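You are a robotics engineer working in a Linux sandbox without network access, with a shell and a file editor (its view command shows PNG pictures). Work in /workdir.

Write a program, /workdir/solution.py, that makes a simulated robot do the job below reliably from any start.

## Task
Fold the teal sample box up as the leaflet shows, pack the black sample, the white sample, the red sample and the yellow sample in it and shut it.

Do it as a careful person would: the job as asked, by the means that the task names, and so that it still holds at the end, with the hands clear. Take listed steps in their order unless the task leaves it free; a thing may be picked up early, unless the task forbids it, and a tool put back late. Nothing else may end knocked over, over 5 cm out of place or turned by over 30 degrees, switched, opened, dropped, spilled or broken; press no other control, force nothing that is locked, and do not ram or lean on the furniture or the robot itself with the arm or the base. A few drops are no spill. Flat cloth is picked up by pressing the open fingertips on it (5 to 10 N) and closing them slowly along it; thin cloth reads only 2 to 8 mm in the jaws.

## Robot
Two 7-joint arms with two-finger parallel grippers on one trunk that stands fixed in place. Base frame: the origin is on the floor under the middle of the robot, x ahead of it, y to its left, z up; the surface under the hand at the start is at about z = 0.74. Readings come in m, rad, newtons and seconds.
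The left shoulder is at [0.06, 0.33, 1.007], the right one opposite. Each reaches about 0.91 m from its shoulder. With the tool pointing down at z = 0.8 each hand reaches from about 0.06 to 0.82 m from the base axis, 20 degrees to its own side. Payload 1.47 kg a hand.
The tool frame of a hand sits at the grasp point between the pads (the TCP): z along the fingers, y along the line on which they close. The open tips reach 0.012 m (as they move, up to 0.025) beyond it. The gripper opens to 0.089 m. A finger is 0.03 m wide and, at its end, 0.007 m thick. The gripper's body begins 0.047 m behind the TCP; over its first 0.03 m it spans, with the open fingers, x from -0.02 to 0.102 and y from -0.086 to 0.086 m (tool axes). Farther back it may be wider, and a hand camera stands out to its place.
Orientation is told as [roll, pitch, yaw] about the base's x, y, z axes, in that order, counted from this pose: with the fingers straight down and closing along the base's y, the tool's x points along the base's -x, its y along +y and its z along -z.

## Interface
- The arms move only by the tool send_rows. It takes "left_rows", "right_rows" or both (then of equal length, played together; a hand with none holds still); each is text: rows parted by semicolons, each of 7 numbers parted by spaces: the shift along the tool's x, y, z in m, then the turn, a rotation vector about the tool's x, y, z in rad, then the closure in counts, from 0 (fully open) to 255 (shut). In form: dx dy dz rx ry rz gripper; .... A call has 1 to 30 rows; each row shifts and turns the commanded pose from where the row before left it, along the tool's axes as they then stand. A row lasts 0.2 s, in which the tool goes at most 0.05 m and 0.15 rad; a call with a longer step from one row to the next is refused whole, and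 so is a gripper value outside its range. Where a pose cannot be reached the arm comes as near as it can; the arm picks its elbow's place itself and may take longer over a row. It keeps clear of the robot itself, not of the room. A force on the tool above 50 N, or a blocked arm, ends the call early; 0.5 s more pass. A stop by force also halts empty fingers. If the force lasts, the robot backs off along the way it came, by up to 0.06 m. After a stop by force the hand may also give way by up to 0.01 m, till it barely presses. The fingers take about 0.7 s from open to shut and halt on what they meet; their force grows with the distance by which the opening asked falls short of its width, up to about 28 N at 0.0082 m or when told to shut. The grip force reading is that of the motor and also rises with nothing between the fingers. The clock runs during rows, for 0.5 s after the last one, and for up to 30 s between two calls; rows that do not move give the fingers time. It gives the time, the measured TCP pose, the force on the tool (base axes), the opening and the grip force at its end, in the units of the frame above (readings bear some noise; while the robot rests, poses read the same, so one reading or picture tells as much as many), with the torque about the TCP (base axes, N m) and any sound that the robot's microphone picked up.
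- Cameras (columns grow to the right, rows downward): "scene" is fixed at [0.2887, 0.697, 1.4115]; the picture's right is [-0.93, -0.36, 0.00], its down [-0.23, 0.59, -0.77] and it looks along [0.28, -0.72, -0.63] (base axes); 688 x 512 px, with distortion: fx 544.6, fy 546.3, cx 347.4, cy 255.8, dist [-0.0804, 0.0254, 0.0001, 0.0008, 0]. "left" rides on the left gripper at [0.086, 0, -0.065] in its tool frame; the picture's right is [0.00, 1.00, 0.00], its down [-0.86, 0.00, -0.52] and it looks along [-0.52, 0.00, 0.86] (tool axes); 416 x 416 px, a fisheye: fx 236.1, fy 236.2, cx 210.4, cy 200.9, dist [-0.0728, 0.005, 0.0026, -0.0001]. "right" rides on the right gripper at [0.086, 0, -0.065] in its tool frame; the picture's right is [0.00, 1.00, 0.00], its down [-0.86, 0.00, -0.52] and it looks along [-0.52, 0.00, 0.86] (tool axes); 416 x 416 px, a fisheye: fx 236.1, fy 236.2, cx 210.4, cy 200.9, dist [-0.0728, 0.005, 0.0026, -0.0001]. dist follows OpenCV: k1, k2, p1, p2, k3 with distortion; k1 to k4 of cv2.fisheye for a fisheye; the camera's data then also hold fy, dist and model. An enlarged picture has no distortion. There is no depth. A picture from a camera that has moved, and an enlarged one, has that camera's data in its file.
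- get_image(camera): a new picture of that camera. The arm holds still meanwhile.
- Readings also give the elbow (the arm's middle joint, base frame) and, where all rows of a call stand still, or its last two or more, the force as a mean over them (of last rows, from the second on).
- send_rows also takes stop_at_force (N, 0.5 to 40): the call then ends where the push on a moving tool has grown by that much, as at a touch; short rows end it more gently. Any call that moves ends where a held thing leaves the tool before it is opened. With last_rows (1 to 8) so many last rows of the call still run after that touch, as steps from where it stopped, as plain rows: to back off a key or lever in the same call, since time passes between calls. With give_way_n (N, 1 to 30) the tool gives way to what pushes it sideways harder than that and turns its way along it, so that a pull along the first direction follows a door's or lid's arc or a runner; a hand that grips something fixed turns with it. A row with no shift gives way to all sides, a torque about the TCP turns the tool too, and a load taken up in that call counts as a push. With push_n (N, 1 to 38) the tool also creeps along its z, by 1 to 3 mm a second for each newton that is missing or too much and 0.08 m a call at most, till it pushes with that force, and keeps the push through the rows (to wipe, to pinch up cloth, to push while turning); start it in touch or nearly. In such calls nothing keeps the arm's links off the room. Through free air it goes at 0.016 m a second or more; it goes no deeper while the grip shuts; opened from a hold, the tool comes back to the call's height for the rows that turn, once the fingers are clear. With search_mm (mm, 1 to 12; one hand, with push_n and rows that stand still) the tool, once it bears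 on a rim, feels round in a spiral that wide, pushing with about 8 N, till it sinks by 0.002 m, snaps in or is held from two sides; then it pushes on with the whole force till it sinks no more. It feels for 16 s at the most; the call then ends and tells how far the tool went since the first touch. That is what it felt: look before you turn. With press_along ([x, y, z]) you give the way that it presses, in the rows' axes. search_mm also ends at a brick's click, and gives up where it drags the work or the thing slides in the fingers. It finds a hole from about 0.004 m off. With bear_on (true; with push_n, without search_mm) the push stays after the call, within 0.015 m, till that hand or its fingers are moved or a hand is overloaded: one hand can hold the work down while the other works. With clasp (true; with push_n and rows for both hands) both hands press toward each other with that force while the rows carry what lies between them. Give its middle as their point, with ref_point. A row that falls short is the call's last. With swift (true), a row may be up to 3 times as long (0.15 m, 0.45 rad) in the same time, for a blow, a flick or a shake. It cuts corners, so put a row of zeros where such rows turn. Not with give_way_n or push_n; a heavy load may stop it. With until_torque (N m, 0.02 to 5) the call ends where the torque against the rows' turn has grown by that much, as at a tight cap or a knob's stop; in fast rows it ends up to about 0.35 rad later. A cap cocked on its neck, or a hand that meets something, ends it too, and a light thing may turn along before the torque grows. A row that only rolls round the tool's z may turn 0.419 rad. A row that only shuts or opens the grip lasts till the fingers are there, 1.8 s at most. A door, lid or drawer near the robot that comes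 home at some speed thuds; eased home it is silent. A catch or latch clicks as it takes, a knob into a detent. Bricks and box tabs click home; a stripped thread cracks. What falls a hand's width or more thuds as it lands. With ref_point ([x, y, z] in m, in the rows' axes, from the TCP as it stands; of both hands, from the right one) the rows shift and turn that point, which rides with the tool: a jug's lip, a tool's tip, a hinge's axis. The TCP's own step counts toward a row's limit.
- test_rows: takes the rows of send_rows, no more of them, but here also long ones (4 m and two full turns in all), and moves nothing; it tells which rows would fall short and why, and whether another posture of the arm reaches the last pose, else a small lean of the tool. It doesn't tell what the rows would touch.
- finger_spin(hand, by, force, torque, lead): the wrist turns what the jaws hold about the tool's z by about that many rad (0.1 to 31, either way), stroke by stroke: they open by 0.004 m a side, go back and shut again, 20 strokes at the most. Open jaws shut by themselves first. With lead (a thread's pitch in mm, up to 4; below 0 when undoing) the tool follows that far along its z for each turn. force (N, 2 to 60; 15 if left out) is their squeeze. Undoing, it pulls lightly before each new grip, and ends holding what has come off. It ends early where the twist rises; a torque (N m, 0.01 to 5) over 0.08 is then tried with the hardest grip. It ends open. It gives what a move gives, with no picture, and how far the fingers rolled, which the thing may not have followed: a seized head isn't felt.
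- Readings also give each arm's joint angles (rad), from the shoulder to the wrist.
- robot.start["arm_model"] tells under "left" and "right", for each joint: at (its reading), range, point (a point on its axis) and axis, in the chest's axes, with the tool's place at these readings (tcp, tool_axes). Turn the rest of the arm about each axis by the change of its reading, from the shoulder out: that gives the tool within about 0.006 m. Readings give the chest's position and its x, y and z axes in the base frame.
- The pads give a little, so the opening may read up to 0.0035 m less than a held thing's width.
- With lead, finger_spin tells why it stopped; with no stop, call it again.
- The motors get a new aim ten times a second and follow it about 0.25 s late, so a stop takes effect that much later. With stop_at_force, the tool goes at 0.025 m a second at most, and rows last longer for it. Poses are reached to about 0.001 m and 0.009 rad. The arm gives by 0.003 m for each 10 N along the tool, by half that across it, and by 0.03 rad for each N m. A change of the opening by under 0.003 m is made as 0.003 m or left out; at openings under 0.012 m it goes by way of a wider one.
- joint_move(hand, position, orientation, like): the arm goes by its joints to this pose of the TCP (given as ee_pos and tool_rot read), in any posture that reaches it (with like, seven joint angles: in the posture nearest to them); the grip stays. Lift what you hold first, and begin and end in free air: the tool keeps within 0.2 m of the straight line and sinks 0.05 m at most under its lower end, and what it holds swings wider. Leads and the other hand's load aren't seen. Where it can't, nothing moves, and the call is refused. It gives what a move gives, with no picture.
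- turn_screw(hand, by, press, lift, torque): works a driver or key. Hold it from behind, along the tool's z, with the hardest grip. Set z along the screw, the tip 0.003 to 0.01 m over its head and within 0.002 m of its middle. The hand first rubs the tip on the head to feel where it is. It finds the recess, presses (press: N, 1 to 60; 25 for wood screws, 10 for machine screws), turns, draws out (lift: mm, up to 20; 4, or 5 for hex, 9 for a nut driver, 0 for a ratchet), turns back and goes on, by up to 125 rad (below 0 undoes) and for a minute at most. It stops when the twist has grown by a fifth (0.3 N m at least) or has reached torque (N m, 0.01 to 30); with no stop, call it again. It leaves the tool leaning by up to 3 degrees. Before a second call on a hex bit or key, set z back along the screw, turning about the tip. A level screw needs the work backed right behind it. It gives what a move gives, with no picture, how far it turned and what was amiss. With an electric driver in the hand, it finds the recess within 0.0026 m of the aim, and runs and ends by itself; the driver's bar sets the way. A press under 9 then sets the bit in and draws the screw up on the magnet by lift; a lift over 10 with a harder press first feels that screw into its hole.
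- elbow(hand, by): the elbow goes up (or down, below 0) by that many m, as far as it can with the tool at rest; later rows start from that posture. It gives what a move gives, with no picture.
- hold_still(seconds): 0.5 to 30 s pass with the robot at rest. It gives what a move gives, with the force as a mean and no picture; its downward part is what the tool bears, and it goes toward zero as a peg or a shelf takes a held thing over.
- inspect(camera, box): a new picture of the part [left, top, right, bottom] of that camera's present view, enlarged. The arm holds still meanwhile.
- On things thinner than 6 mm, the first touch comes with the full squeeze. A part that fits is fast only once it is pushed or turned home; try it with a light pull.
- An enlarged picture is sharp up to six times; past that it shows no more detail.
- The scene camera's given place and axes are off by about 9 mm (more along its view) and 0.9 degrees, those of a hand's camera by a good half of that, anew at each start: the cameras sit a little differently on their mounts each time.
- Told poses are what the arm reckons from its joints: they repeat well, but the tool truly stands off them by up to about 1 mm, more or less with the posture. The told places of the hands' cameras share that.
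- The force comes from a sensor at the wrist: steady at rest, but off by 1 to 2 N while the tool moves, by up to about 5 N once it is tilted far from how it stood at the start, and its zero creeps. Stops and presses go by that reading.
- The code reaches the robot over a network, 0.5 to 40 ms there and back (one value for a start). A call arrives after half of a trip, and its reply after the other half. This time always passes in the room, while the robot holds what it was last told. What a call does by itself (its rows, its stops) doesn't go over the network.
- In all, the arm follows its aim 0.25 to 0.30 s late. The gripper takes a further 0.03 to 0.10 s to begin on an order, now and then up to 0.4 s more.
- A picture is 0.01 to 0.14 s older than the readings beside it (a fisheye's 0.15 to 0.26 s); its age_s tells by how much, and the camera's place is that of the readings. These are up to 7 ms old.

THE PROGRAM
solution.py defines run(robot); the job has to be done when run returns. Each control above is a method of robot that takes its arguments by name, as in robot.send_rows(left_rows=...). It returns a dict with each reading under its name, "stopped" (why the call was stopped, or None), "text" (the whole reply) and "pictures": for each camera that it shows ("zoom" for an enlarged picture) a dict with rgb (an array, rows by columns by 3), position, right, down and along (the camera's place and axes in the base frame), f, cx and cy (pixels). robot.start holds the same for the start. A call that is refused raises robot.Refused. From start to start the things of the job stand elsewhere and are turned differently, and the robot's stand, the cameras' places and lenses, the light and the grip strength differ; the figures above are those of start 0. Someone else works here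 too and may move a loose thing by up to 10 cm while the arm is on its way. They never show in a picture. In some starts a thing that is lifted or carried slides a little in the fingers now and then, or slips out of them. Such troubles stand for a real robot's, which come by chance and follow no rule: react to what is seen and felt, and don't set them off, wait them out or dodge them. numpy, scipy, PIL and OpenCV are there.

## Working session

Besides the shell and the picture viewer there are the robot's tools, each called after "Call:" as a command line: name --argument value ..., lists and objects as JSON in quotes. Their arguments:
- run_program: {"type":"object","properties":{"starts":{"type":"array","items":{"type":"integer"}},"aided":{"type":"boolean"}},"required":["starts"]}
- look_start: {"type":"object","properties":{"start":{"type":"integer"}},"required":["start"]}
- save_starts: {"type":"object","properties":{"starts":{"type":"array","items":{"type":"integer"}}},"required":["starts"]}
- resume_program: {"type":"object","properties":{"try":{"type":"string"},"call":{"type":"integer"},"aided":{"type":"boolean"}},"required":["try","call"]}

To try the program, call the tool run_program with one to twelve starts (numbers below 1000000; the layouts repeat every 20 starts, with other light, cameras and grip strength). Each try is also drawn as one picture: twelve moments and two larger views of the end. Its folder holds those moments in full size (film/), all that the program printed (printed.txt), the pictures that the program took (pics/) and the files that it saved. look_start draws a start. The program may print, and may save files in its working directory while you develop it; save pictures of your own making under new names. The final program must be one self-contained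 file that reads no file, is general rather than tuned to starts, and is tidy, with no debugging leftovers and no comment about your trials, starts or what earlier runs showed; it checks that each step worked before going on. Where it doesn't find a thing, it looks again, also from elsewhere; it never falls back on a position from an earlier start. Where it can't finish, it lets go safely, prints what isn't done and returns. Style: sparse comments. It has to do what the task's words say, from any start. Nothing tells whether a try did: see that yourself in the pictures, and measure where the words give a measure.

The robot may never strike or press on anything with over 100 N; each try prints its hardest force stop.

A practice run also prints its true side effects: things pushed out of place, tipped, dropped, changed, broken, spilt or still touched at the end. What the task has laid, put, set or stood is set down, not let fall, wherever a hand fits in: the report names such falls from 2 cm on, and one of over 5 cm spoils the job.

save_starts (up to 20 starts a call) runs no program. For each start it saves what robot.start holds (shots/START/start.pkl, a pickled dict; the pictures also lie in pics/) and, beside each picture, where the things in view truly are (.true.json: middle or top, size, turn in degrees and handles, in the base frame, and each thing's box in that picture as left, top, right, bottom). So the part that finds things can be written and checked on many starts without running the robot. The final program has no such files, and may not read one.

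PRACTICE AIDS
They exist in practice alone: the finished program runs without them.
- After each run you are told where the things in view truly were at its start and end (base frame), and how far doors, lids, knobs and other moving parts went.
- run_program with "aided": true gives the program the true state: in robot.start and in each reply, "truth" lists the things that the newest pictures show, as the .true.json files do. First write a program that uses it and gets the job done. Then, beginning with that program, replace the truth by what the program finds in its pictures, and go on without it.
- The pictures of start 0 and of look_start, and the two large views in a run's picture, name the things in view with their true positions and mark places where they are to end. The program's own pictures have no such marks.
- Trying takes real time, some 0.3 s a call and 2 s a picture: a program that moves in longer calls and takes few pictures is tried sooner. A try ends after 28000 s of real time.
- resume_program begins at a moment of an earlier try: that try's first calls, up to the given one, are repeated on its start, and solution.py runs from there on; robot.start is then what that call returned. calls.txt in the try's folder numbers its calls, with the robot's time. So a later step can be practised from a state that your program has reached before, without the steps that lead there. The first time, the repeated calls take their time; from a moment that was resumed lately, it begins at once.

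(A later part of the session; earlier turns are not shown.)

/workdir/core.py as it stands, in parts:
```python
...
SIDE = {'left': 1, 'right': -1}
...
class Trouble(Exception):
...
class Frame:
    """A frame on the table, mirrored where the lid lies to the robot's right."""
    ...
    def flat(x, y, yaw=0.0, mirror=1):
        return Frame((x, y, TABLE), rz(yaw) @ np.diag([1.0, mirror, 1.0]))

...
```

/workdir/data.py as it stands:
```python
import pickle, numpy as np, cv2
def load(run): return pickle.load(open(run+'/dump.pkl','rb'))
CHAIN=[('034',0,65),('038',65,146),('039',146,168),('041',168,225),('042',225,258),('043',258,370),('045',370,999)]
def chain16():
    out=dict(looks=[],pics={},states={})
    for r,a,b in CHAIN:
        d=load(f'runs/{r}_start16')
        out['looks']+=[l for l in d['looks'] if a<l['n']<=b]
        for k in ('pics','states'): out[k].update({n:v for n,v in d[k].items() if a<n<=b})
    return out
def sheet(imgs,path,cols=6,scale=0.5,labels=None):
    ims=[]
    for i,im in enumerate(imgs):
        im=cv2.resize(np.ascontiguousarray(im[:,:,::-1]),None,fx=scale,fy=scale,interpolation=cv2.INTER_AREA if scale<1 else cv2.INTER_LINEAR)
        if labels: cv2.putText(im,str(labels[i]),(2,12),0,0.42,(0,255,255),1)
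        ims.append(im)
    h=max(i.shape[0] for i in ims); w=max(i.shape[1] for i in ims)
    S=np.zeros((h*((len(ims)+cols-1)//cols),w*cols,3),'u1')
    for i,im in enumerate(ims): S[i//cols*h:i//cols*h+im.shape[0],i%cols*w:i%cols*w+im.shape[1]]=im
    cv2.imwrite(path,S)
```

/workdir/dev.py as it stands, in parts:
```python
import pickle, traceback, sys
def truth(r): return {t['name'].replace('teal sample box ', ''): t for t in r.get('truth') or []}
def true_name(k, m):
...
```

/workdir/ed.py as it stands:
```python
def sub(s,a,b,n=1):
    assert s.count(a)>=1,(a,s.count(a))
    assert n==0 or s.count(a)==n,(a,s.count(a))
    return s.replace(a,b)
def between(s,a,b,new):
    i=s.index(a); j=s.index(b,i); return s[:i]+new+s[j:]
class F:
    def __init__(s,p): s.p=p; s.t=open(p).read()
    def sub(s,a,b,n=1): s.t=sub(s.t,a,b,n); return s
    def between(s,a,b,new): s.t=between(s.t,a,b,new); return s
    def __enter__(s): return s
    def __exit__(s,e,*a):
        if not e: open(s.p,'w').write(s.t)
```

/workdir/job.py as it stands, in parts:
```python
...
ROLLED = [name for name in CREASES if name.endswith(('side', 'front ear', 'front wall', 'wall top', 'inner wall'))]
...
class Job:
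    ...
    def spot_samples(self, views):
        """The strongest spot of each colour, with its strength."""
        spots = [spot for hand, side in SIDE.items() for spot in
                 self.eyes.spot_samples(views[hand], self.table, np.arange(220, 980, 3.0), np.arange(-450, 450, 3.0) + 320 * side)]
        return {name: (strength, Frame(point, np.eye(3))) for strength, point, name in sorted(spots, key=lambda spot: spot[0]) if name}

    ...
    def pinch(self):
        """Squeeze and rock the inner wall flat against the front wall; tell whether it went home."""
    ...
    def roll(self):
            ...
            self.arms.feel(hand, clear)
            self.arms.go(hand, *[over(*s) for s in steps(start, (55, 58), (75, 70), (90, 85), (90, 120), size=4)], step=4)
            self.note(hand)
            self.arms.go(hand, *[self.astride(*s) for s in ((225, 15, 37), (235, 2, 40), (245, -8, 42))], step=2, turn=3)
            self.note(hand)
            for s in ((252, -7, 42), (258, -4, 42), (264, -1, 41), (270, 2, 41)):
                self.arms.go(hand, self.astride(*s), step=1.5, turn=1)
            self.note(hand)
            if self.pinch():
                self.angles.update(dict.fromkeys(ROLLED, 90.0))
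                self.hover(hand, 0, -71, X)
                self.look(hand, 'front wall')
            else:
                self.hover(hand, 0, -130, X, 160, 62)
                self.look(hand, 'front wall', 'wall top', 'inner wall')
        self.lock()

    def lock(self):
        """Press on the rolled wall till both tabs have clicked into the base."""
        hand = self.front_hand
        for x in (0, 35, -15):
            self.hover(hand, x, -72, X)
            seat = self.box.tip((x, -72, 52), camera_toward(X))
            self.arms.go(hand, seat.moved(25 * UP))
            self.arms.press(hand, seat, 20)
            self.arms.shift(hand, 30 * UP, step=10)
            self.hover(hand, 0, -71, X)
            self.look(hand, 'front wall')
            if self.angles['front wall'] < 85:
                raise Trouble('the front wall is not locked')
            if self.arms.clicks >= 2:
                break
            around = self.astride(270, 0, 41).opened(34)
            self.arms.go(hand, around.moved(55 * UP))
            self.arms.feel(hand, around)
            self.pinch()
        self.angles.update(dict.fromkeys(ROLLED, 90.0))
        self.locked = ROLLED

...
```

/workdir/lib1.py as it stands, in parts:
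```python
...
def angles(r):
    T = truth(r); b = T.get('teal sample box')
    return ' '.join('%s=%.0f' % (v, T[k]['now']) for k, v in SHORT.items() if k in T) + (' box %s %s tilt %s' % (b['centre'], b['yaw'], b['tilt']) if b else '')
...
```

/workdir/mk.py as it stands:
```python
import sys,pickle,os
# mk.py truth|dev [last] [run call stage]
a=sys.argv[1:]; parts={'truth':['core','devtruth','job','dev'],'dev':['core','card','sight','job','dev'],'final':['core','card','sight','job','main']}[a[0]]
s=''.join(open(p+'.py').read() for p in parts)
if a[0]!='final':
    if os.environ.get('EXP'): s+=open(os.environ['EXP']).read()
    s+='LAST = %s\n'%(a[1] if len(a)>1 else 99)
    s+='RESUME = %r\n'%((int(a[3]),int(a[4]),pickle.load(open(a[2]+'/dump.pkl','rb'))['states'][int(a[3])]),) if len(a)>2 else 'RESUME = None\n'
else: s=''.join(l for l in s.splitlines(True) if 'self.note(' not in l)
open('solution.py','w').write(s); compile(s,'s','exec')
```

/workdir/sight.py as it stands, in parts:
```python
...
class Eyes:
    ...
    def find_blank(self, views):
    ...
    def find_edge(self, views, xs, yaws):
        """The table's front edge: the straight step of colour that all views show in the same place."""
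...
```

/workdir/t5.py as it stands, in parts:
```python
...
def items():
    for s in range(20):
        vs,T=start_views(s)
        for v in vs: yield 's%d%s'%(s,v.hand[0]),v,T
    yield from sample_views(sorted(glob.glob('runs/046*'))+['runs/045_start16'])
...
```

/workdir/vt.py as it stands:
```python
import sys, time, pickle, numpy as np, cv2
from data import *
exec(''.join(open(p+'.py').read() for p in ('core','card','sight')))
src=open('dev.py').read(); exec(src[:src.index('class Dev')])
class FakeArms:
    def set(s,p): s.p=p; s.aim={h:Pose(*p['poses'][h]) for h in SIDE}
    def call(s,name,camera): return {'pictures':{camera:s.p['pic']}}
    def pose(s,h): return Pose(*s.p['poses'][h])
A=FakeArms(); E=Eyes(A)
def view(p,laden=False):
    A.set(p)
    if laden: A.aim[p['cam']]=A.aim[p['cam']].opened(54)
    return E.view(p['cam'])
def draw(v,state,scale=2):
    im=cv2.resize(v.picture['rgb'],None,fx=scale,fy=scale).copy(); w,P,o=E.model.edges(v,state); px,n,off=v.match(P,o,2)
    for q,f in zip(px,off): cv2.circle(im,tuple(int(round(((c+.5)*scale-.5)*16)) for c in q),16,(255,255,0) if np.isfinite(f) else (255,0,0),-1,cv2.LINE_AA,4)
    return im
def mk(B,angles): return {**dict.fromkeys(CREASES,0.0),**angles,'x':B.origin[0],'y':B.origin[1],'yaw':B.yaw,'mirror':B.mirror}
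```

Call:
run_program --starts '[78,48]' --aided true

```text
start 78: the program ran to its end; ended at 1099 s after 538 calls; force stops 0; side effects: none; picture: runs/059_start78/film.png
truly, at the start (base frame, m): teal sample box middle [0.634, -0.068, 0.741], turned 12.0 degrees; black sample middle [0.789, 0.488, 0.761], turned 129.0 degrees; teal sample box inside top [0.633, -0.067, 0.743], turned 12.0 degrees; white sample middle [0.714, 0.428, 0.761], turned 129.0 degrees; red sample middle [0.694, -0.392, 0.761], turned -63.0 degrees; yellow sample middle [0.78, -0.348, 0.761], turned -63.0 degrees; teal sample box left lid wing middle [0.494, 0.106, 0.741], turned to 0.0 degrees (shut 90.0, open 0.0); teal sample box lid flap middle [0.574, 0.213, 0.741], turned to 0.0 degrees (shut 90.0, open 0.0); teal sample box lid middle [0.593, 0.124, 0.741], turned to 0.0 degrees (shut 90.0, open 0.0); teal sample box left back ear middle [0.505, 0.007, 0.741], turned to 0.0 degrees (shut 90.0, open 0.0); teal sample box back wall middle [0.613, 0.03, 0.741], turned to -0.0 degrees (shut 90.0, open 0.0); teal sample box right lid wing middle [0.691, 0.148, 0.741], turned to 0.0 degrees (shut 90.0, open 0.0); teal sample box left side middle [0.526, -0.091, 0.741], turned to 0.0 degrees (shut 90.0, open 0.0); teal sample box right back ear middle [0.721, 0.053, 0.741], turned to 0.0 degrees (shut 90.0, open 0.0); teal sample box right side middle [0.742, -0.045, 0.741], turned to 0.0 degrees (shut 90.0, open 0.0); teal sample box left front ear middle [0.547, -0.191, 0.741], turned to -0.0 degrees (shut 90.0, open 0.0)
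truly, at the end (base frame, m): teal sample box middle [0.517, -0.06, 0.741], turned 1.0 degrees; black sample middle [0.558, -0.024, 0.752], turned 2.0 degrees; teal sample box inside top [0.517, -0.058, 0.743], turned 1.0 degrees; white sample middle [0.478, -0.027, 0.752], turned 2.0 degrees; teal sample box wall top middle [0.519, -0.133, 0.79], turned to 86.5 degrees (shut 90.0, open 0.0); teal sample box front wall middle [0.519, -0.137, 0.766], turned to 89.4 degrees (shut 90.0, open 0.0); teal sample box lid flap middle [0.519, -0.126, 0.771], turned to 88.5 degrees (shut 90.0, open 0.0); teal sample box inner wall middle [0.519, -0.13, 0.766], turned to 92.6 degrees (shut 90.0, open 0.0); parts board middle [0.737, -0.37, 0.746], turned -63.0 degrees; parts board middle [0.751, 0.458, 0.746], turned 129.0 degrees; teal sample box left lid wing middle [0.436, -0.059, 0.772], turned to 93.4 degrees (shut 90.0, open 0.0); teal sample box left side middle [0.43, -0.062, 0.766], turned to 89.1 degrees (shut 90.0, open 0.0); teal sample box lid middle [0.517, -0.054, 0.79], turned to 91.3 degrees (shut 90.0, open 0.0)
truly, parts that move: teal sample box left lid wing turns from 90 (shut) to 0 (open) degrees: 0 at the start, 0 to 156.3 on the way, 93.4 at the end; teal sample box lid flap turns from 90 (shut) to 0 (open) degrees: 0 at the start, 0 to 106.8 on the way, 88.5 at the end; teal sample box lid turns from 90 (shut) to 0 (open) degrees: 0 at the start, -0.1 to 91.3 on the way, 91.3 at the end; teal sample box left back ear turns from 90 (shut) to 0 (open) degrees: 0 at the start, -28.1 to 157.1 on the way, 89.4 at the end; teal sample box back wall turns from 90 (shut) to 0 (open) degrees: -0 at the start, -0.2 to 90.5 on the way, 88.2 at the end; teal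 sample box right lid wing turns from 90 (shut) to 0 (open) degrees: 0 at the start, 0 to 160.4 on the way, 95.3 at the end; teal sample box left side turns from 90 (shut) to 0 (open) degrees: 0 at the start, 0 to 146.8 on the way, 89.1 at the end; teal sample box right back ear turns from 90 (shut) to 0 (open) degrees: 0 at the start, -43.2 to 154.5 on the way, 89.5 at the end
 e(-0.6 -0.3 -0.0) s1.00 F:50(+0) | F=50 tilt4
[9] folding the wings @302
  327 in24 y-131 -1.5 e(-1.3 -1.0 -0.1) s0.94 FW:0(+0) |  tilt5
  *331  tilt9 F[-11  -7  31] w88.0
  *334 FW=66 tilt10 F[4 2 0] w0.0
  338 in32 y-129 1.7 e(-1.1 -1.0 0.1) s0.93 FW:31(+0) | FW=31 tilt4
  352 in30 y-129 1.6 e(-2.2 0.2 0.0) s1.00 FW:32(+1) |  tilt5
  *358 FW=160 tilt5 F[1 1 2] w0.0
  361 in33 y-128 2.6 e(-2.2 0.1 -0.1) s0.99 FW:94(-1) | FW=96 tilt5
  364 in36 y-128 2.6 e(0.8 0.5 -0.1) s0.98 NW:1(+1) |  tilt5
  *371 NW=156 tilt5 F[-1 -1  2] w0.0
  374 in37 y-126 1.4 e(1.9 1.0 0.6) s0.98 NW:93(-1) | NW=94 tilt5
[10] raising the lid @374
  387 in35 y-129 1.5 e(-0.5 -0.7 -0.1) s0.96 BW:3(+99) | 
  *392 L=21 F[0 1 1] w0.0
  395 in35 y-127 1.2 e(-1.4 0.9 -0.3) s0.98 BW:45(+99) | FBE=86
  406 in68 y-102 1.5 e(-1.0 0.3 -0.1) s0.98  | 
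  416 in101 y-74 1.3 e(-1.3 -0.0 0.5) s0.95  | BW=40
  425 in118 y-60 1.2 e(-1.0 0.3 0.3) s0.95  | 
  429 in118 y-57 1.4 e(-0.6 2.9 0.5) s0.99 BW:40(-0) | 
[11] packing the black sample @430
  434 (4 calls) moved 14 e [-0.1  0.9  1. ] 1 1.1
  *437  F[0 0 0] w60.7
  442 in117 y-59 1.1 e(-1.9 0.3 0.3) s0.98  | L=7
  *445  F[0 0 0] w60.7 3.6
   held 437:[ 0  0 17]/0 446:[-1  0 19]/0
  *449  F[0 0 0] w65.5 [34. 33. 17.]
[12] packing the white sample @450
  454 (4 calls) moved 4 e [-1.4  0.4  0. ] 2 1.6
  *457  F[ 1 -1  2] w59.9
  462 in117 y-61 1.1 e(-1.6 -0.8 0.3) s0.99  | 
  *465  F[0 0 0] w59.9 -0.1
   held 457:[ 1  0 16]/0
  *469  F[1 0 0] w66.2 [-42.  31.  24.]
  UNWIND 472 l [-34 -19  21 127   7] [-16 -18   5 127   1] 1.5
[13] packing the red sample @473
  477 (4 calls) moved 4 e [1.  2.3 0. ] 1 1.1
  *480  F[0 1 2] w59.9
  484 in115 y-60 1.4 e(-2.8 0.2 0.6) s0.99  | 
  *487  F[0 0 0] w59.9 0.4
   held 480:[ 2  0 16]/0
  *491  F[ 0  0 -1] w66.2 [ 35. -20.  28.]
  UNWIND 494 r [ 20 -20 -26 127  -9] [-14 -17   3 127   1] 0.7
[14] packing the yellow sample @495
  499 (4 calls) moved 5 e [1.9 0.7 0. ] 2 1.5
  *502  F[0 0 0] w60.3
  506 in113 y-58 1.4 e(-4.4 2.0 0.6) s0.99  | 
  *509  F[-1  0  0] w60.3 6.2
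   held 502:[ 2  0 16]/0 510:[ 3  0 22]/0
  *513  F[0 0 0] w65.5 [-38. -28.  24.]
[15] shutting the lid @514
  516 in116 y-59 1.4 e(-1.0 0.3 0.5) s0.97 BW:38(+99) | 
  *521 L=50 NBE=90 F[0 1 1] w0.0
  *525 BW=89 L=54 F=67 FBE=90 F[ 0 -2  2] w0.0
  *526 L=73 F=107 F[ 0 -4  2] w0.0
  *527 L=78 F=103 F[ 0 -3  1] w0.0
  *532 L=89 F=91 F[0 0 0] w0.0
  537 in117 y-59 1.5 e(-0.5 1.8 0.3) s0.99 L:90(-1) F:73(-16) NW:66(-27) FW:66(-29) | L=91 F=88
DONE 538

start 48: the program ran to its end; ended at 1127 s after 548 calls; force stops 0; side effects: none; picture: runs/059_start48/film.png
truly, at the start (base frame, m): teal sample box middle [0.586, -0.149, 0.741], turned -13.0 degrees; black sample middle [0.527, 0.264, 0.761], turned -57.0 degrees; teal sample box inside top [0.586, -0.148, 0.743], turned -13.0 degrees; white sample middle [0.608, 0.316, 0.761], turned -57.0 degrees; red sample middle [0.787, -0.43, 0.761], turned 132.0 degrees; yellow sample middle [0.715, -0.495, 0.761], turned 132.0 degrees; teal sample box left lid wing middle [0.531, 0.067, 0.741], turned to 0.0 degrees (shut 90.0, open 0.0); teal sample box left back ear middle [0.5, -0.027, 0.741], turned to 0.0 degrees (shut 90.0, open 0.0); teal sample box left side middle [0.478, -0.125, 0.741], turned to 0.0 degrees (shut 90.0, open 0.0); teal sample box lid middle [0.629, 0.042, 0.741], turned to 0.0 degrees (shut 90.0, open 0.0); parts board middle [0.568, 0.29, 0.746], turned -57.0 degrees; teal sample box lid flap middle [0.648, 0.131, 0.741], turned to 0.0 degrees (shut 90.0, open 0.0); teal sample box back wall middle [0.608, -0.051, 0.741], turned to -0.0 degrees (shut 90.0, open 0.0)
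truly, at the end (base frame, m): teal sample box middle [0.516, -0.131, 0.741], turned 1.0 degrees; black sample middle [0.551, -0.098, 0.752], turned -179.0 degrees; teal sample box inside top [0.516, -0.129, 0.743], turned 1.0 degrees; white sample middle [0.479, -0.1, 0.752], turned -179.0 degrees; teal sample box wall top middle [0.518, -0.204, 0.79], turned to 82.9 degrees (shut 90.0, open 0.0); parts board middle [0.567, 0.29, 0.746], turned -57.0 degrees; teal sample box front wall middle [0.518, -0.208, 0.766], turned to 89.4 degrees (shut 90.0, open 0.0); teal sample box lid flap middle [0.518, -0.196, 0.771], turned to 87.2 degrees (shut 90.0, open 0.0); teal sample box inner wall middle [0.518, -0.201, 0.767], turned to 96.2 degrees (shut 90.0, open 0.0); teal sample box left lid wing middle [0.436, -0.129, 0.772], turned to 93.6 degrees (shut 90.0, open 0.0); teal sample box lid middle [0.516, -0.124, 0.79], turned to 92.3 degrees (shut 90.0, open 0.0); teal sample box left side middle [0.43, -0.133, 0.766], turned to 89.4 degrees (shut 90.0, open 0.0); teal sample box right lid wing middle [0.596, -0.125, 0.772], turned to 96.3 degrees (shut 90.0, open 0.0); teal sample box right side middle [0.603, -0.129, 0.766], turned to 89.8 degrees (shut 90.0, open 0.0); parts board middle [0.753, -0.465, 0.746], turned 131.0 degrees; teal sample box left back ear middle [0.455, -0.059, 0.766], turned to 89.4 degrees (shut 90.0, open 0.0)
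truly, parts that move: teal sample box left lid wing turns from 90 (shut) to 0 (open) degrees: 0 at the start, 0 to 156.6 on the way, 93.6 at the end; teal sample box left back ear turns from 90 (shut) to 0 (open) degrees: 0 at the start, -37.9 to 156.1 on the way, 89.4 at the end; teal sample box left side turns from 90 (shut) to 0 (open) degrees: 0 at the start, 0 to 148.9 on the way, 89.4 at the end; teal sample box lid turns from 90 (shut) to 0 (open) degrees: 0 at the start, -0.1 to 92.3 on the way, 92.3 at the end; teal sample box lid flap turns from 90 (shut) to 0 (open) degrees: 0 at the start, 0 to 104.4 on the way, 87.2 at the end; teal sample box back wall turns from 90 (shut) to 0 (open) degrees: -0 at the start, -0.1 to 90.5 on the way, 87.3 at the end; teal sample box inner wall turns from 90 (shut) to 0 (open) degrees: 0 at the start, 0 to 109.2 on the way, 96.2 at the end; teal sample box wall top turns from 90 (shut) to 0 (open) degrees: -0 at the start, -0 to 98 on the way, 82.9 at the end
FW:-0(-0) |  tilt6
  *334  tilt8 F[-12  -3  32] w88.0
  *337 FW=68 tilt10 F[ 4  0 -2] w0.0
  341 in28 y-196 0.9 e(-6.5 2.7 -0.9) s0.93 FW:33(+1) | FW=32 tilt5
  354 in28 y-196 0.5 e(-6.2 2.4 -0.6) s1.00 FW:34(+1) |  tilt6
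  *360 FW=162 tilt6 F[0 0 2] w0.0
  363 in28 y-195 1.0 e(-6.7 2.8 -0.8) s1.00 FW:96(-1) | FW=96 tilt6
  368 in34 y-197 1.4 e(-1.0 0.9 -0.4) s1.00 NW:-1(-1) |  tilt6
  *375 NW=157 tilt6 F[-2 -1  2] w0.0
  378 in36 y-195 0.5 e(0.1 2.6 -0.5) s1.00 NW:93(-1) | NW=94 tilt6
[10] raising the lid @378
  390 in33 y-198 0.5 e(-3.6 0.5 -0.6) s0.99 BW:2(+99) | 
  *395 L=20 F[1 0 0] w0.0
  UNWIND 399 l [-65 -41  83 102  41] [ 27   3  15 105  -1] 0.8
  401 in35 y-199 0.3 e(-3.4 -0.6 -0.8) s0.97 BW:44(+99) | FBE=86
  412 in67 y-173 1.1 e(-2.3 -0.7 -0.8) s0.98  | 
  423 in101 y-146 1.2 e(-1.8 -1.0 -0.6) s0.97  | BW=40
  432 in118 y-131 0.9 e(-1.9 -0.8 -0.9) s0.95  | 
  436 in117 y-130 0.9 e(-1.6 -0.7 -0.5) s0.99 BW:39(-0) | 
  UNWIND 439 r [ 10 -19 -18 127  -6] [-10 -18   0 127   0] 1.4
[11] packing the black sample @440
  446 (6 calls) moved 9 e [-1.3  0.   1. ] 0 1.5
  *449 L=6 F[-1  0  1] w59.9
  454 in115 y-129 0.8 e(-3.3 0.4 -0.7) s0.98  | 
  *457  F[0 0 0] w59.9 1.3
   held 449:[ 0  1 17]/0
  *461  F[0 0 0] w66.4 [37. 33. 22.]
[12] packing the white sample @462
  466 (4 calls) moved 8 e [-1.8  0.3  0. ] 0 1.6
  *469  F[ 0 -1  0] w59.9
  474 in116 y-130 0.9 e(-3.1 -1.3 -0.6) s0.99  | 
  *477  F[ 0  0 -2] w59.9 7.5
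   held 469:[ 1  0 16]/0 478:[ 1  0 23]/0
  *481  F[ 0 -1  0] w66.4 [-37.  32.  23.]
[13] packing the red sample @482
  486 (4 calls) moved 10 e [-0.7  2.3 -2. ] 0 1.4
  *489  F[0 0 4] w60.8
  493 in117 y-129 0.9 e(-1.2 -0.1 -0.5) s0.99  | 
  *497  F[0 0 0] w60.8 2.2
   held 489:[ 2  0 16]/0 498:[ 2  0 18]/0
  *501  F[0 0 0] w65.9 [ 33. -29.  21.]
[14] packing the yellow sample @502
  506 (4 calls) moved 6 e [-1.3  1.4  0. ] 0 1.6
  *509  F[-2  1  4] w59.9
  513 in117 y-129 1.0 e(-1.5 -0.4 -0.5) s1.00  | 
  *516  F[-1  0 -1] w59.9 6.9
   held 509:[ 0  0 17]/0 517:[ 1  1 23]/0
  *520  F[0 0 0] w66.4 [-39. -26.  22.]
  UNWIND 523 r [ 16 -19 -23 128  -8] [-11 -18   0 128   0] 1.3
[15] shutting the lid @524
  526 in116 y-130 0.8 e(-2.0 -1.3 -0.2) s0.98 BW:39(-1) | 
  *531 L=51 NBE=90 F[0 0 1] w0.0
  *535 BW=90 F=70 FBE=90 F[-1 -2  2] w0.0
  *536 L=72 F=104 F[ 0 -4  2] w0.0
  *537 L=78 F=102 F[ 0 -3  1] w0.0
  *542 L=89 F=91 F[0 0 1] w0.0
  547 in117 y-131 1.0 e(-1.2 0.0 -0.5) s0.99 L:91(-1) F:72(-15) NW:67(-27) FW:66(-31) | L=92 F=87
DONE 548
```

```bash
cd /workdir && cat > flt.py <<'EOF'
import sys,re
for r in sys.argv[1:]:
    print('==',r); st=''
    for l in open('runs/'+r+'/printed.txt'):
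        l=l.rstrip()
        if l.startswith('['): st=l[:4]; continue
        m=re.search(r'e\((\S+) (\S+) (\S+)\) s(\S+)',l)
        odd=m and (not st.startswith('[0]') and max(abs(float(m[1])),abs(float(m[2])))>4.5 or float(m[4])<0.88)
        f=re.search(r'F\[ *(\S+) +(\S+) +(\S+)\]',l)
        big=f and 'w88' not in l and max(abs(int(v)) for v in f.groups())>13
        if odd or big or re.search('AGAIN|Trying|RECOVER|NOTE|TROUBLE|station',l) or st.startswith('[5]'): print(st,l[:150])
EOF
python3 flt.py 059_start78 059_start48
```

```text
== 059_start78
[0]    edge 399.2 0.25 station -60 {'l': [1.8, 2.0, -11.3, -0.1, -0.4, -0.0], 'r': [-0.8, 0.2, 5.1, 0.2, 0.2, -0.2]}
[5]    *161 FW=89 WT=97 IW=17 NFE=90 FFE=90 F[0 1 4] w47.4
[5]    *162 IW=55 F[-1  1  3] w31.4
[5]    *168 WT=74 IW=97 F[-4  1  6] w15.5
[5]    173 in30 y-63 -2.4 e(-2.1 -1.9 0.1) s0.98 FW:91(+1) | WT=78 IW=101
[5]    NOTE[178] heard: click, click
[5]    186 in30 y-62 -2.7 e(-2.4 -1.4 0.1) s0.97 FW:90(+1) | WT=86 IW=94
== 059_start48
[0]    edge 398.4 0.00 station -130 {'l': [-4.4, 1.7, 10.8, -0.2, 0.2, -0.0], 'r': [1.0, -0.8, 7.4, 0.4, 0.0, 0.0]}
[5]    *175 FW=90 WT=98 IW=17 NFE=90 FFE=90 F[-1  1  5] w47.5
[5]    *176 IW=56 F[0 2 3] w32.1
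[5]    *180 WT=74 IW=98 F[-2  7 13] w15.1
[5]    185 in38 y-136 -4.1 e(-0.6 -2.7 -0.4) s1.00 FW:90(+1) | WT=78 IW=100
[5]    NOTE[190] heard: click, click
[5]    197 in38 y-136 -4.1 e(-0.6 -2.6 -0.5) s0.99 FW:90(+1) | WT=82 IW=97
[8]    305 in22 y-200 -2.6 e(-4.7 0.3 -0.8) s1.00 F:50(+1) | F=50 tilt5
[9]    330 in22 y-197 -1.9 e(-6.5 1.9 -0.8) s0.95 FW:-0(-0) |  tilt6
[9]    341 in28 y-196 0.9 e(-6.5 2.7 -0.9) s0.93 FW:33(+1) | FW=32 tilt5
[9]    354 in28 y-196 0.5 e(-6.2 2.4 -0.6) s1.00 FW:34(+1) |  tilt6
[9]    363 in28 y-195 1.0 e(-6.7 2.8 -0.8) s1.00 FW:96(-1) | FW=96 tilt6
```

```bash
cd /workdir && grep -h "heard" runs/0[45]*/printed.txt | sed 's/NOTE\[[0-9]*\]//' | sort | uniq -c; python3 - <<'EOF'
from ed import *
with F('job.py') as f:
    f.sub("""            if self.arms.clicks >= 2:
                break
""","""            if self.arms.clicks >= 2:
                self.angles.update(dict.fromkeys(ROLLED, 90.0))
                self.locked = ROLLED
                return
""")
    f.sub("""            self.pinch()
        self.angles.update(dict.fromkeys(ROLLED, 90.0))
        self.locked = ROLLED
""","""            self.pinch()
        raise Trouble('the tabs do not click home')
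""")
with F('dev.py') as f:
    f.sub("import pickle, traceback, sys\n","""import pickle, traceback, sys, builtins
def print(*a):
    with open('log.txt', 'a') as f: builtins.print(*a, file=f)
    if str(a[0]).strip().startswith(('Trying', 'TROUBLE', 'DONE')): builtins.print(*a)
""")
with F('flt.py') as f: f.sub("printed.txt","log.txt")
EOF
python3 mk.py dev
```

```text
      6    heard: click, click
```

Call:
run_program --starts '[72,66,71,63]' --aided true

```text
start 72: the program ran to its end; ended at 1627 s after 840 calls; force stops 0; side effects: none; picture: runs/060_start72/film.png
truly, at the start (base frame, m): teal sample box middle [0.43, -0.089, 0.741], turned 3.0 degrees; black sample middle [0.583, 0.238, 0.761], turned -8.0 degrees; teal sample box inside top [0.43, -0.088, 0.743], turned 3.0 degrees; white sample middle [0.596, 0.333, 0.761], turned -8.0 degrees; red sample middle [0.492, -0.441, 0.761], turned 83.0 degrees; yellow sample middle [0.397, -0.429, 0.761], turned 83.0 degrees; teal sample box inner wall middle [0.44, -0.244, 0.741], turned to 0.0 degrees (shut 90.0, open 0.0); teal sample box wall top middle [0.438, -0.217, 0.741], turned to -0.0 degrees (shut 90.0, open 0.0); teal sample box front wall middle [0.436, -0.19, 0.741], turned to -0.0 degrees (shut 90.0, open 0.0); parts board middle [0.445, -0.435, 0.746], turned 83.0 degrees; teal sample box lid middle [0.418, 0.107, 0.741], turned to 0.0 degrees (shut 90.0, open 0.0); teal sample box right front ear middle [0.547, -0.185, 0.741], turned to -0.0 degrees (shut 90.0, open 0.0); teal sample box back wall middle [0.424, 0.011, 0.741], turned to -0.0 degrees (shut 90.0, open 0.0); teal sample box left lid wing middle [0.318, 0.104, 0.741], turned to 0.0 degrees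 (shut 90.0, open 0.0); teal sample box left back ear middle [0.314, 0.004, 0.741], turned to 0.0 degrees (shut 90.0, open 0.0); teal sample box left front ear middle [0.326, -0.198, 0.741], turned to -0.0 degrees (shut 90.0, open 0.0)
truly, at the end (base frame, m): teal sample box middle [0.367, -0.066, 0.741], turned -1.0 degrees; black sample middle [0.409, -0.033, 0.752], turned 179.0 degrees; teal sample box inside top [0.367, -0.064, 0.743], turned -1.0 degrees; white sample middle [0.33, -0.032, 0.752], turned 179.0 degrees; parts board middle [0.445, -0.436, 0.746], turned 83.0 degrees; teal sample box wall top middle [0.365, -0.139, 0.79], turned to 89.4 degrees (shut 90.0, open 0.0); teal sample box front wall middle [0.365, -0.142, 0.766], turned to 89.4 degrees (shut 90.0, open 0.0); teal sample box lid flap middle [0.365, -0.131, 0.772], turned to 87.6 degrees (shut 90.0, open 0.0); teal sample box inner wall middle [0.365, -0.135, 0.766], turned to 89.7 degrees (shut 90.0, open 0.0); teal sample box lid middle [0.367, -0.058, 0.79], turned to 91.9 degrees (shut 90.0, open 0.0); parts board middle [0.589, 0.286, 0.746], turned -8.0 degrees; teal sample box left lid wing middle [0.286, -0.06, 0.772], turned to 93.8 degrees (shut 90.0, open 0.0); teal sample box left side middle [0.28, -0.064, 0.766], turned to 89.1 degrees (shut 90.0, open 0.0); teal sample box right lid wing middle [0.447, -0.064, 0.772], turned to 95.9 degrees (shut 90.0, open 0.0); teal sample box right side middle [0.453, -0.068, 0.766], turned to 89.5 degrees (shut 90.0, open 0.0)
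truly, parts that move: teal sample box inner wall turns from 90 (shut) to 0 (open) degrees: 0 at the start, 0 to 108.8 on the way, 89.7 at the end; teal sample box wall top turns from 90 (shut) to 0 (open) degrees: -0 at the start, -0 to 98.1 on the way, 89.4 at the end; teal sample box front wall turns from 90 (shut) to 0 (open) degrees: -0 at the start, -0 to 90.6 on the way, 89.4 at the end; teal sample box lid turns from 90 (shut) to 0 (open) degrees: 0 at the start, -0.1 to 91.9 on the way, 91.9 at the end; teal sample box right front ear turns from 90 (shut) to 0 (open) degrees: -0 at the start, -56.2 to 155.5 on the way, 89.6 at the end; teal sample box back wall turns from 90 (shut) to 0 (open) degrees: -0 at the start, -0 to 90.5 on the way, 87.3 at the end; teal sample box left lid wing turns from 90 (shut) to 0 (open) degrees: 0 at the start, 0 to 156.9 on the way, 93.8 at the end; teal sample box left back ear turns from 90 (shut) to 0 (open) degrees: 0 at the start, -37.6 to 157.5 on the way, 89.4 at the end
Trying folding the sides again: the far side does not stay folded.
DONE 840

start 66: the program ran to its end; ended at 1121 s after 552 calls; force stops 0; side effects: none; picture: runs/060_start66/film.png
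truly, at the start (base frame, m): teal sample box middle [0.518, -0.021, 0.741], turned -137.0 degrees; black sample middle [0.706, 0.353, 0.761], turned 46.0 degrees; teal sample box inside top [0.519, -0.022, 0.743], turned -137.0 degrees; white sample middle [0.637, 0.419, 0.761], turned 46.0 degrees; red sample middle [0.546, -0.397, 0.761], turned -140.0 degrees; yellow sample middle [0.608, -0.47, 0.761], turned -140.0 degrees; teal sample box inner wall middle [0.411, 0.092, 0.741], turned to 0.0 degrees (shut 90.0, open 0.0); teal sample box wall top middle [0.43, 0.072, 0.741], turned to -0.0 degrees (shut 90.0, open 0.0); teal sample box left front ear middle [0.528, 0.129, 0.741], turned to -0.0 degrees (shut 90.0, open 0.0); teal sample box front wall middle [0.448, 0.052, 0.741], turned to -0.0 degrees (shut 90.0, open 0.0); teal sample box right back ear middle [0.506, -0.17, 0.741], turned to 0.0 degrees (shut 90.0, open 0.0); teal sample box right side middle [0.437, -0.097, 0.741], turned to 0.0 degrees (shut 90.0, open 0.0); teal sample box right front ear middle [0.367, -0.022, 0.741], turned to -0.0 degrees (shut 90.0, open 0.0); teal sample box left side middle [0.598, 0.055, 0.741], turned to 0.0 degrees (shut 90.0, open 0.0); teal sample box right lid wing middle [0.581, -0.235, 0.741], turned to 0.0 degrees (shut 90.0, open 0.0); teal sample box back wall middle [0.587, -0.094, 0.741], turned to -0.0 degrees (shut 90.0, open 0.0)
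truly, at the end (base frame, m): parts board middle [0.577, -0.434, 0.746], turned -140.0 degrees; teal sample box wall top middle [0.471, 0.134, 0.79], turned to 89.0 degrees (shut 90.0, open 0.0); teal sample box front wall middle [0.471, 0.137, 0.766], turned to 89.4 degrees (shut 90.0, open 0.0); teal sample box lid flap middle [0.47, 0.126, 0.772], turned to 87.6 degrees (shut 90.0, open 0.0); parts board middle [0.671, 0.386, 0.746], turned 46.0 degrees; teal sample box right lid wing middle [0.387, 0.06, 0.772], turned to 93.6 degrees (shut 90.0, open 0.0); teal sample box right side middle [0.381, 0.064, 0.766], turned to 89.3 degrees (shut 90.0, open 0.0); teal sample box lid middle [0.467, 0.053, 0.79], turned to 91.9 degrees (shut 90.0, open 0.0)
truly, parts that move: teal sample box inner wall turns from 90 (shut) to 0 (open) degrees: 0 at the start, 0 to 106 on the way, 90.2 at the end; teal sample box wall top turns from 90 (shut) to 0 (open) degrees: -0 at the start, -0 to 97.6 on the way, 89 at the end; teal sample box left front ear turns from 90 (shut) to 0 (open) degrees: -0 at the start, -46.8 to 158.2 on the way, 89.6 at the end; teal sample box front wall turns from 90 (shut) to 0 (open) degrees: -0 at the start, -0 to 90.7 on the way, 89.4 at the end; teal sample box right back ear turns from 90 (shut) to 0 (open) degrees: 0 at the start, -27.9 to 156.4 on the way, 89.4 at the end; teal sample box right side turns from 90 (shut) to 0 (open) degrees: 0 at the start, 0 to 146.7 on the way, 89.3 at the end; teal sample box right front ear turns from 90 (shut) to 0 (open) degrees: -0 at the start, -27.9 to 158.5 on the way, 89.6 at the end; teal sample box left side turns from 90 (shut) to 0 (open) degrees: 0 at the start, 0 to 151.2 on the way, 89.9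 at the end
DONE 552

start 71: the program ran to its end; ended at 89 s after 77 calls; force stops 0; side effects: none; picture: runs/060_start71/film.png
truly, at the start (base frame, m): teal sample box middle [0.444, 0.036, 0.741], turned 13.0 degrees; black sample middle [0.571, 0.505, 0.761], turned -112.0 degrees; teal sample box inside top [0.444, 0.037, 0.743], turned 13.0 degrees; white sample middle [0.66, 0.47, 0.761], turned -112.0 degrees; red sample middle [0.509, -0.337, 0.761], turned 119.0 degrees; yellow sample middle [0.425, -0.383, 0.761], turned 119.0 degrees; teal sample box inner wall middle [0.479, -0.116, 0.741], turned to 0.0 degrees (shut 90.0, open 0.0); teal sample box wall top middle [0.473, -0.089, 0.741], turned to -0.0 degrees (shut 90.0, open 0.0); teal sample box front wall middle [0.467, -0.063, 0.741], turned to -0.0 degrees (shut 90.0, open 0.0); teal sample box left front ear middle [0.36, -0.089, 0.741], turned to -0.0 degrees (shut 90.0, open 0.0); teal sample box right front ear middle [0.575, -0.039, 0.741], turned to -0.0 degrees (shut 90.0, open 0.0); teal sample box left side middle [0.336, 0.011, 0.741], turned to 0.0 degrees (shut 90.0, open 0.0); teal sample box right side middle [0.552, 0.06, 0.741], turned to 0.0 degrees (shut 90.0, open 0.0); parts board middle [0.467, -0.36, 0.746], turned 119.0 degrees; teal sample box back wall middle [0.422, 0.134, 0.741], turned to -0.0 degrees (shut 90.0, open 0.0); teal sample box left back ear middle [0.314, 0.108, 0.741], turned to 0.0 degrees (shut 90.0, open 0.0)
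truly, at the end (base frame, m): teal sample box middle [0.444, 0.036, 0.741], turned 13.0 degrees; black sample middle [0.571, 0.505, 0.761], turned -112.0 degrees; teal sample box inside top [0.444, 0.037, 0.743], turned 13.0 degrees; white sample middle [0.66, 0.47, 0.761], turned -112.0 degrees; red sample middle [0.509, -0.337, 0.761], turned 119.0 degrees; yellow sample middle [0.425, -0.383, 0.761], turned 119.0 degrees; parts board middle [0.616, 0.488, 0.746], turned -112.0 degrees; parts board middle [0.467, -0.36, 0.746], turned 119.0 degrees; teal sample box right lid wing middle [0.497, 0.252, 0.741], turned to 0.0 degrees (shut 90.0, open 0.0)
truly, parts that move: teal sample box inner wall turns from 90 (shut) to 0 (open) degrees: 0 at the start, 0 to 0 on the way, 0 at the end; teal sample box wall top turns from 90 (shut) to 0 (open) degrees: -0 at the start, -0 to -0 on the way, -0 at the end; teal sample box front wall turns from 90 (shut) to 0 (open) degrees: -0 at the start, -0 to -0 on the way, -0 at the end; teal sample box left front ear turns from 90 (shut) to 0 (open) degrees: -0 at the start, -0 to -0 on the way, -0 at the end; teal sample box right front ear turns from 90 (shut) to 0 (open) degrees: -0 at the start, -0 to -0 on the way, -0 at the end; teal sample box left side turns from 90 (shut) to 0 (open) degrees: 0 at the start, 0 to 0 on the way, 0 at the end; teal sample box right side turns from 90 (shut) to 0 (open) degrees: 0 at the start, 0 to 0 on the way, 0 at the end; teal sample box back wall turns from 90 (shut) to 0 (open) degrees: -0 at the start, -0 to -0 on the way, -0 at the end
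Trying laying the blank at the table edge again: the blank, the table edge or a sample is not to be found.
Trying laying the blank at the table edge again: the blank, the table edge or a sample is not to be found.
TROUBLE 77 the blank, the table edge or a sample is not to be found ['attempt', 'set_up', 'set_up', 'survey', 'survey']

start 63: the program ran to its end; ended at 1116 s after 546 calls; force stops 0; side effects: none; picture: runs/060_start63/film.png
truly, at the start (base frame, m): teal sample box middle [0.577, 0.066, 0.741], turned 4.0 degrees; black sample middle [0.709, 0.544, 0.761], turned 120.0 degrees; teal sample box inside top [0.577, 0.067, 0.743], turned 4.0 degrees; white sample middle [0.625, 0.496, 0.761], turned 120.0 degrees; red sample middle [0.632, -0.313, 0.761], turned -101.0 degrees; yellow sample middle [0.726, -0.332, 0.761], turned -101.0 degrees; teal sample box left lid wing middle [0.462, 0.256, 0.741], turned to 0.0 degrees (shut 90.0, open 0.0); teal sample box left back ear middle [0.459, 0.157, 0.741], turned to 0.0 degrees (shut 90.0, open 0.0); teal sample box lid middle [0.562, 0.261, 0.741], turned to 0.0 degrees (shut 90.0, open 0.0); teal sample box back wall middle [0.569, 0.166, 0.741], turned to -0.0 degrees (shut 90.0, open 0.0); teal sample box left front ear middle [0.475, -0.045, 0.741], turned to -0.0 degrees (shut 90.0, open 0.0); teal sample box left side middle [0.467, 0.057, 0.741], turned to 0.0 degrees (shut 90.0, open 0.0); teal sample box lid flap middle [0.555, 0.352, 0.741], turned to 0.0 degrees (shut 90.0, open 0.0); teal sample box wall top middle [0.587, -0.062, 0.741], turned to -0.0 degrees (shut 90.0, open 0.0); teal sample box front wall middle [0.585, -0.035, 0.741], turned to -0.0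 degrees (shut 90.0, open 0.0); teal sample box inner wall middle [0.589, -0.089, 0.741], turned to 0.0 degrees (shut 90.0, open 0.0)
truly, at the end (base frame, m): teal sample box middle [0.519, -0.059, 0.741], turned 1.0 degrees; black sample middle [0.559, -0.026, 0.752], turned 1.0 degrees; teal sample box inside top [0.519, -0.057, 0.743], turned 1.0 degrees; white sample middle [0.481, -0.027, 0.752], turned 1.0 degrees; teal sample box wall top middle [0.52, -0.132, 0.79], turned to 86.7 degrees (shut 90.0, open 0.0); parts board middle [0.679, -0.323, 0.746], turned -101.0 degrees; parts board middle [0.667, 0.519, 0.746], turned 120.0 degrees; teal sample box front wall middle [0.52, -0.136, 0.766], turned to 89.4 degrees (shut 90.0, open 0.0); teal sample box inner wall middle [0.52, -0.128, 0.766], turned to 92.5 degrees (shut 90.0, open 0.0); teal sample box lid flap middle [0.52, -0.124, 0.77], turned to 88.5 degrees (shut 90.0, open 0.0); teal sample box left lid wing middle [0.438, -0.056, 0.771], turned to 93.0 degrees (shut 90.0, open 0.0); teal sample box left side middle [0.433, -0.06, 0.766], turned to 89.1 degrees (shut 90.0, open 0.0); teal sample box lid middle [0.519, -0.053, 0.79], turned to 91.3 degrees (shut 90.0, open 0.0)
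truly, parts that move: teal sample box left lid wing turns from 90 (shut) to 0 (open) degrees: 0 at the start, 0 to 155.8 on the way, 93 at the end; teal sample box left back ear turns from 90 (shut) to 0 (open) degrees: 0 at the start, -40 to 155.5 on the way, 89.5 at the end; teal sample box lid turns from 90 (shut) to 0 (open) degrees: 0 at the start, -0.1 to 91.3 on the way, 91.3 at the end; teal sample box back wall turns from 90 (shut) to 0 (open) degrees: -0 at the start, -0.1 to 90.5 on the way, 88.6 at the end; teal sample box left front ear turns from 90 (shut) to 0 (open) degrees: -0 at the start, -40.1 to 155.5 on the way, 89.6 at the end; teal sample box left side turns from 90 (shut) to 0 (open) degrees: 0 at the start, 0 to 149.4 on the way, 89.1 at the end; teal sample box lid flap turns from 90 (shut) to 0 (open) degrees: 0 at the start, 0 to 102.3 on the way, 88.5 at the end; teal sample box wall top turns from 90 (shut) to 0 (open) degrees: -0 at the start, -0 to 97.6 on the way, 86.7 at the end
DONE 546
```

```bash
cd /workdir && python3 flt.py 060_start66 060_start63 && sed -n 1,45p runs/060_start72/log.txt | cut -c1-150; cat sv.py
cat > t14.py <<'EOF'
from vt import *
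d=load('runs/060_start71'); P=d['pics']; ns=sorted(P)[:12]
sheet([P[n]['pic']['rgb'] for n in ns],'v/a.png',4,0.75,['%d%s'%(n,P[n]['cam'][0]) for n in ns])
for k in range(0,12,4):
    vs=[view(P[n]) for n in ns[k:k+4]]; B=E.find_blank(vs); print(B and (B.origin.round(),B.yaw))
    if B: T=E.find_edge(vs,np.arange(200,B.origin[0],2.5),np.arange(-10,10.1,1)); print(T and (T.origin,T.yaw))
    T=Frame.flat(300,0)
    for h,s in SIDE.items(): print([(round(a,1),b[:2].round().tolist(),c) for a,b,c in E.spot_samples([v for v in vs if v.hand==h],T,np.arange(220,980,3.0),np.arange(-450,450,3.0)+320*s)])
EOF
python3 t14.py
```

```text
== 060_start66
[0]    edge 350.0 0.00 station -60 {'l': [1.0, 0.6, -2.8, -0.2, -0.2, -0.1], 'r': [-6.0, 0.8, -4.5, -0.6, -0.3, 0.1]}
[5]    *185 FW=90 WT=98 IW=16 NS=90 NFE=91 FFE=90 F[0 1 3] w47.7
[5]    *188 IW=55 F[-1 -1  3] w32.8
[5]    *192 WT=73 IW=100 NS=88 NFE=90 F[-4  0 15] w14.7
[5]    197 in32 y-68 1.8 e(-0.8 0.1 -0.1) s0.98 FW:90(+1) | WT=79
[5]    NOTE[202] heard: click, click
[5]    209 in32 y-68 1.8 e(-0.7 -0.0 0.0) s0.98 FW:90(+0) | WT=88 IW=91
== 060_start63
[0]    edge 399.2 -0.25 station -60 {'l': [3.5, -5.9, -6.1, -0.3, -0.0, 0.1], 'r': [-0.8, 3.1, -5.2, -0.5, 0.2, -0.1]}
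[5]    *181 WT=97 IW=18 NFE=90 FFE=90 F[0 2 5] w47.6
[5]    *182 IW=53 F[0 3 4] w33.2
[5]    *186 FW=89 WT=78 IW=91 F[-1  6  8] w17.2
[5]    *187 WT=74 IW=97 F[-1  5  8] w15.5
[5]    192 in29 y-65 -0.3 e(0.0 -0.8 -0.6) s0.96 FW:91(+1) | WT=79 IW=100
[5]    NOTE[197] heard: click, click
[5]    206 in29 y-65 -0.2 e(0.1 -0.7 -0.4) s0.97 FW:90(+1) | WT=85 IW=94
[0] laying the blank at the table edge @0
  edge 243.1 2.00 {'b': 14, 'w': 9, 'r': 10, 'y': 9}
  13 in178 y-88 1.8 e(-5.7 7.6 0.5) s0.99  | 
  26 in47 y-66 0.9 e(-3.0 8.1 0.0) s0.98  | 
  43 in47 y-71 2.6 e(0.3 0.7 -0.4) s0.98  | 
  54 in24 y-59 -3.7 e(-0.0 1.1 -0.0) s0.96  | 
  65 in30 y-70 0.7 e(0.1 0.6 -0.0) s0.97  | 
  edge 249.3 0.00 station -65 {'l': [3.7, 1.2, 13.2, -0.5, 0.2, 0.2], 'r': [7.9, -4.4, -1.0, -0.1, -0.1, 0.4]}
[1] folding the sides @66
  UNWIND 69 l [-23 -47  61 131  41] [ 52 -18   2 134   1] 0.4
  83 in31 y-70 0.6 e(1.1 1.3 -0.1) s0.92 FS:1(+1) | 
  *88  F[-2  7 30] w87.1
  *91  F[0 0 0] w0.0
  95 in39 y-72 1.1 e(0.8 0.7 -0.0) s0.93 FS:1(+1) | 
  112 in32 y-70 1.1 e(0.9 1.6 0.1) s1.00  | 
  124 in28 y-69 1.0 e(0.8 1.6 -0.1) s0.92 FS:1(+1) | 
  *129 BW=2 NS=6 tilt2 F[-11   4  31] w88.0
  *134 BW=0 NS=1 F[0 0 0] w0.0
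  138 in32 y-71 1.4 e(0.7 1.4 -0.4) s0.91 FS:1(+0) | 
  152 in28 y-68 1.5 e(1.1 1.2 -0.4) s0.92 FS:1(+1) | 
  *157 NS=3 tilt1 F[-10   5  31] w88.0
  *160 NS=1 F[0 1 0] w0.0
  164 in41 y-70 2.5 e(1.4 1.2 -0.5) s0.94 FS:1(+1) | 
Trying folding the sides again: the far side does not stay folded.
  RECOVER 166 ['sides', 'seesaw', 'till'] 
  UNWIND 170 l [ 25 -58 -28 147 -23] [-18 -49   1 149   1] 0.7
  176 in37 y-65 2.4 e(0.3 1.4 -0.5) s0.96 NS:1(-0) NFE:0(+0) NBE:1(+1) FS:-0(-0) FFE:1(+1) FBE:-1(-1) | 
  193 in35 y-66 2.5 e(1.2 1.7 -0.5) s1.00  | 
  205 in32 y-66 2.3 e(1.0 1.4 0.2) s0.93 FS:1(+1) | 
  *209 BW=3 NS=9 tilt3 F[-13   6  32] w88.0
  *212 L=2 NS=12 FS=84 tilt5 F[4 0 1] w0.0
  216 in38 y-69 2.1 e(1.8 1.0 -0.1) s0.96 FS:37(-3) | BW=0 L=-0 NS=1 FS=41
  228 in38 y-67 2.4 e(1.3 1.6 -0.2) s0.99 FS:38(-3) | 
  *234 FS=154 FFE=-56 FBE=-56 F[6 1 5] w0.0
  237 in37 y-69 0.9 e(1.3 1.2 -0.2) s1.00 FS:91(-0) FFE:-30(+0) FBE:-20(+10) | FS=92 FFE=-30 FBE=-30
  UNWIND 241 l [ 13 -52 -21 147 -17] [-17 -48   1 148   0] 2.5
  244 in35 y-69 0.8 e(-0.2 -0.1 -0.3) s0.90  | 
  257 in108 y-67 1.5 e(-0.1 0.8 -0.3) s0.93  | 
  UNWIND 260 r [ 17 -54 -23 148 -19] [-18 -49   1 149   0] 1.3
  271 in110 y-68 1.3 e(1.2 -0.0 -0.5) s0.99 NS:3(+2) | 
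  *278 NS=149 NFE=-38 NBE=-38 F[-6  0  8] w0.0
  281 in116 y-69 3.0 e(1.0 -0.7 -0.3) s1.00 NS:88(-0) NFE:-19(-0) NBE:-19(-0) | NS=89 NFE=-19 NBE=-19
[2] folding the front ears @281
  283 in115 y-67 3.3 e(0.6 1.3 -0.0) s0.99 NFE:-20(-1) FFE:-31(+99) | 
  *288 NS=91 NFE=155 F[0 1 1] w21.6
from vt import *
from t3 import start_views
import glob
NAMES=('black','white','red','yellow')
def sample_views(runs):
    for r in runs:
        d=load(r); P=d['pics']; st=d['states']; m=pickle.loads(st[max(st)])['mount'] if st else {}
        E.mount=m or {}
        T={}
        for n in sorted(P): 
            for k,t in truth(P[n]).items(): T.setdefault(k,t)
        for n in sorted(P):
            p=P[n]; T.update(truth(p))
            if p['cam']!='scene' and (n<12 or p['stage'].startswith('pack')): yield r[-7:]+':%d'%n,view(p),dict(T)
```

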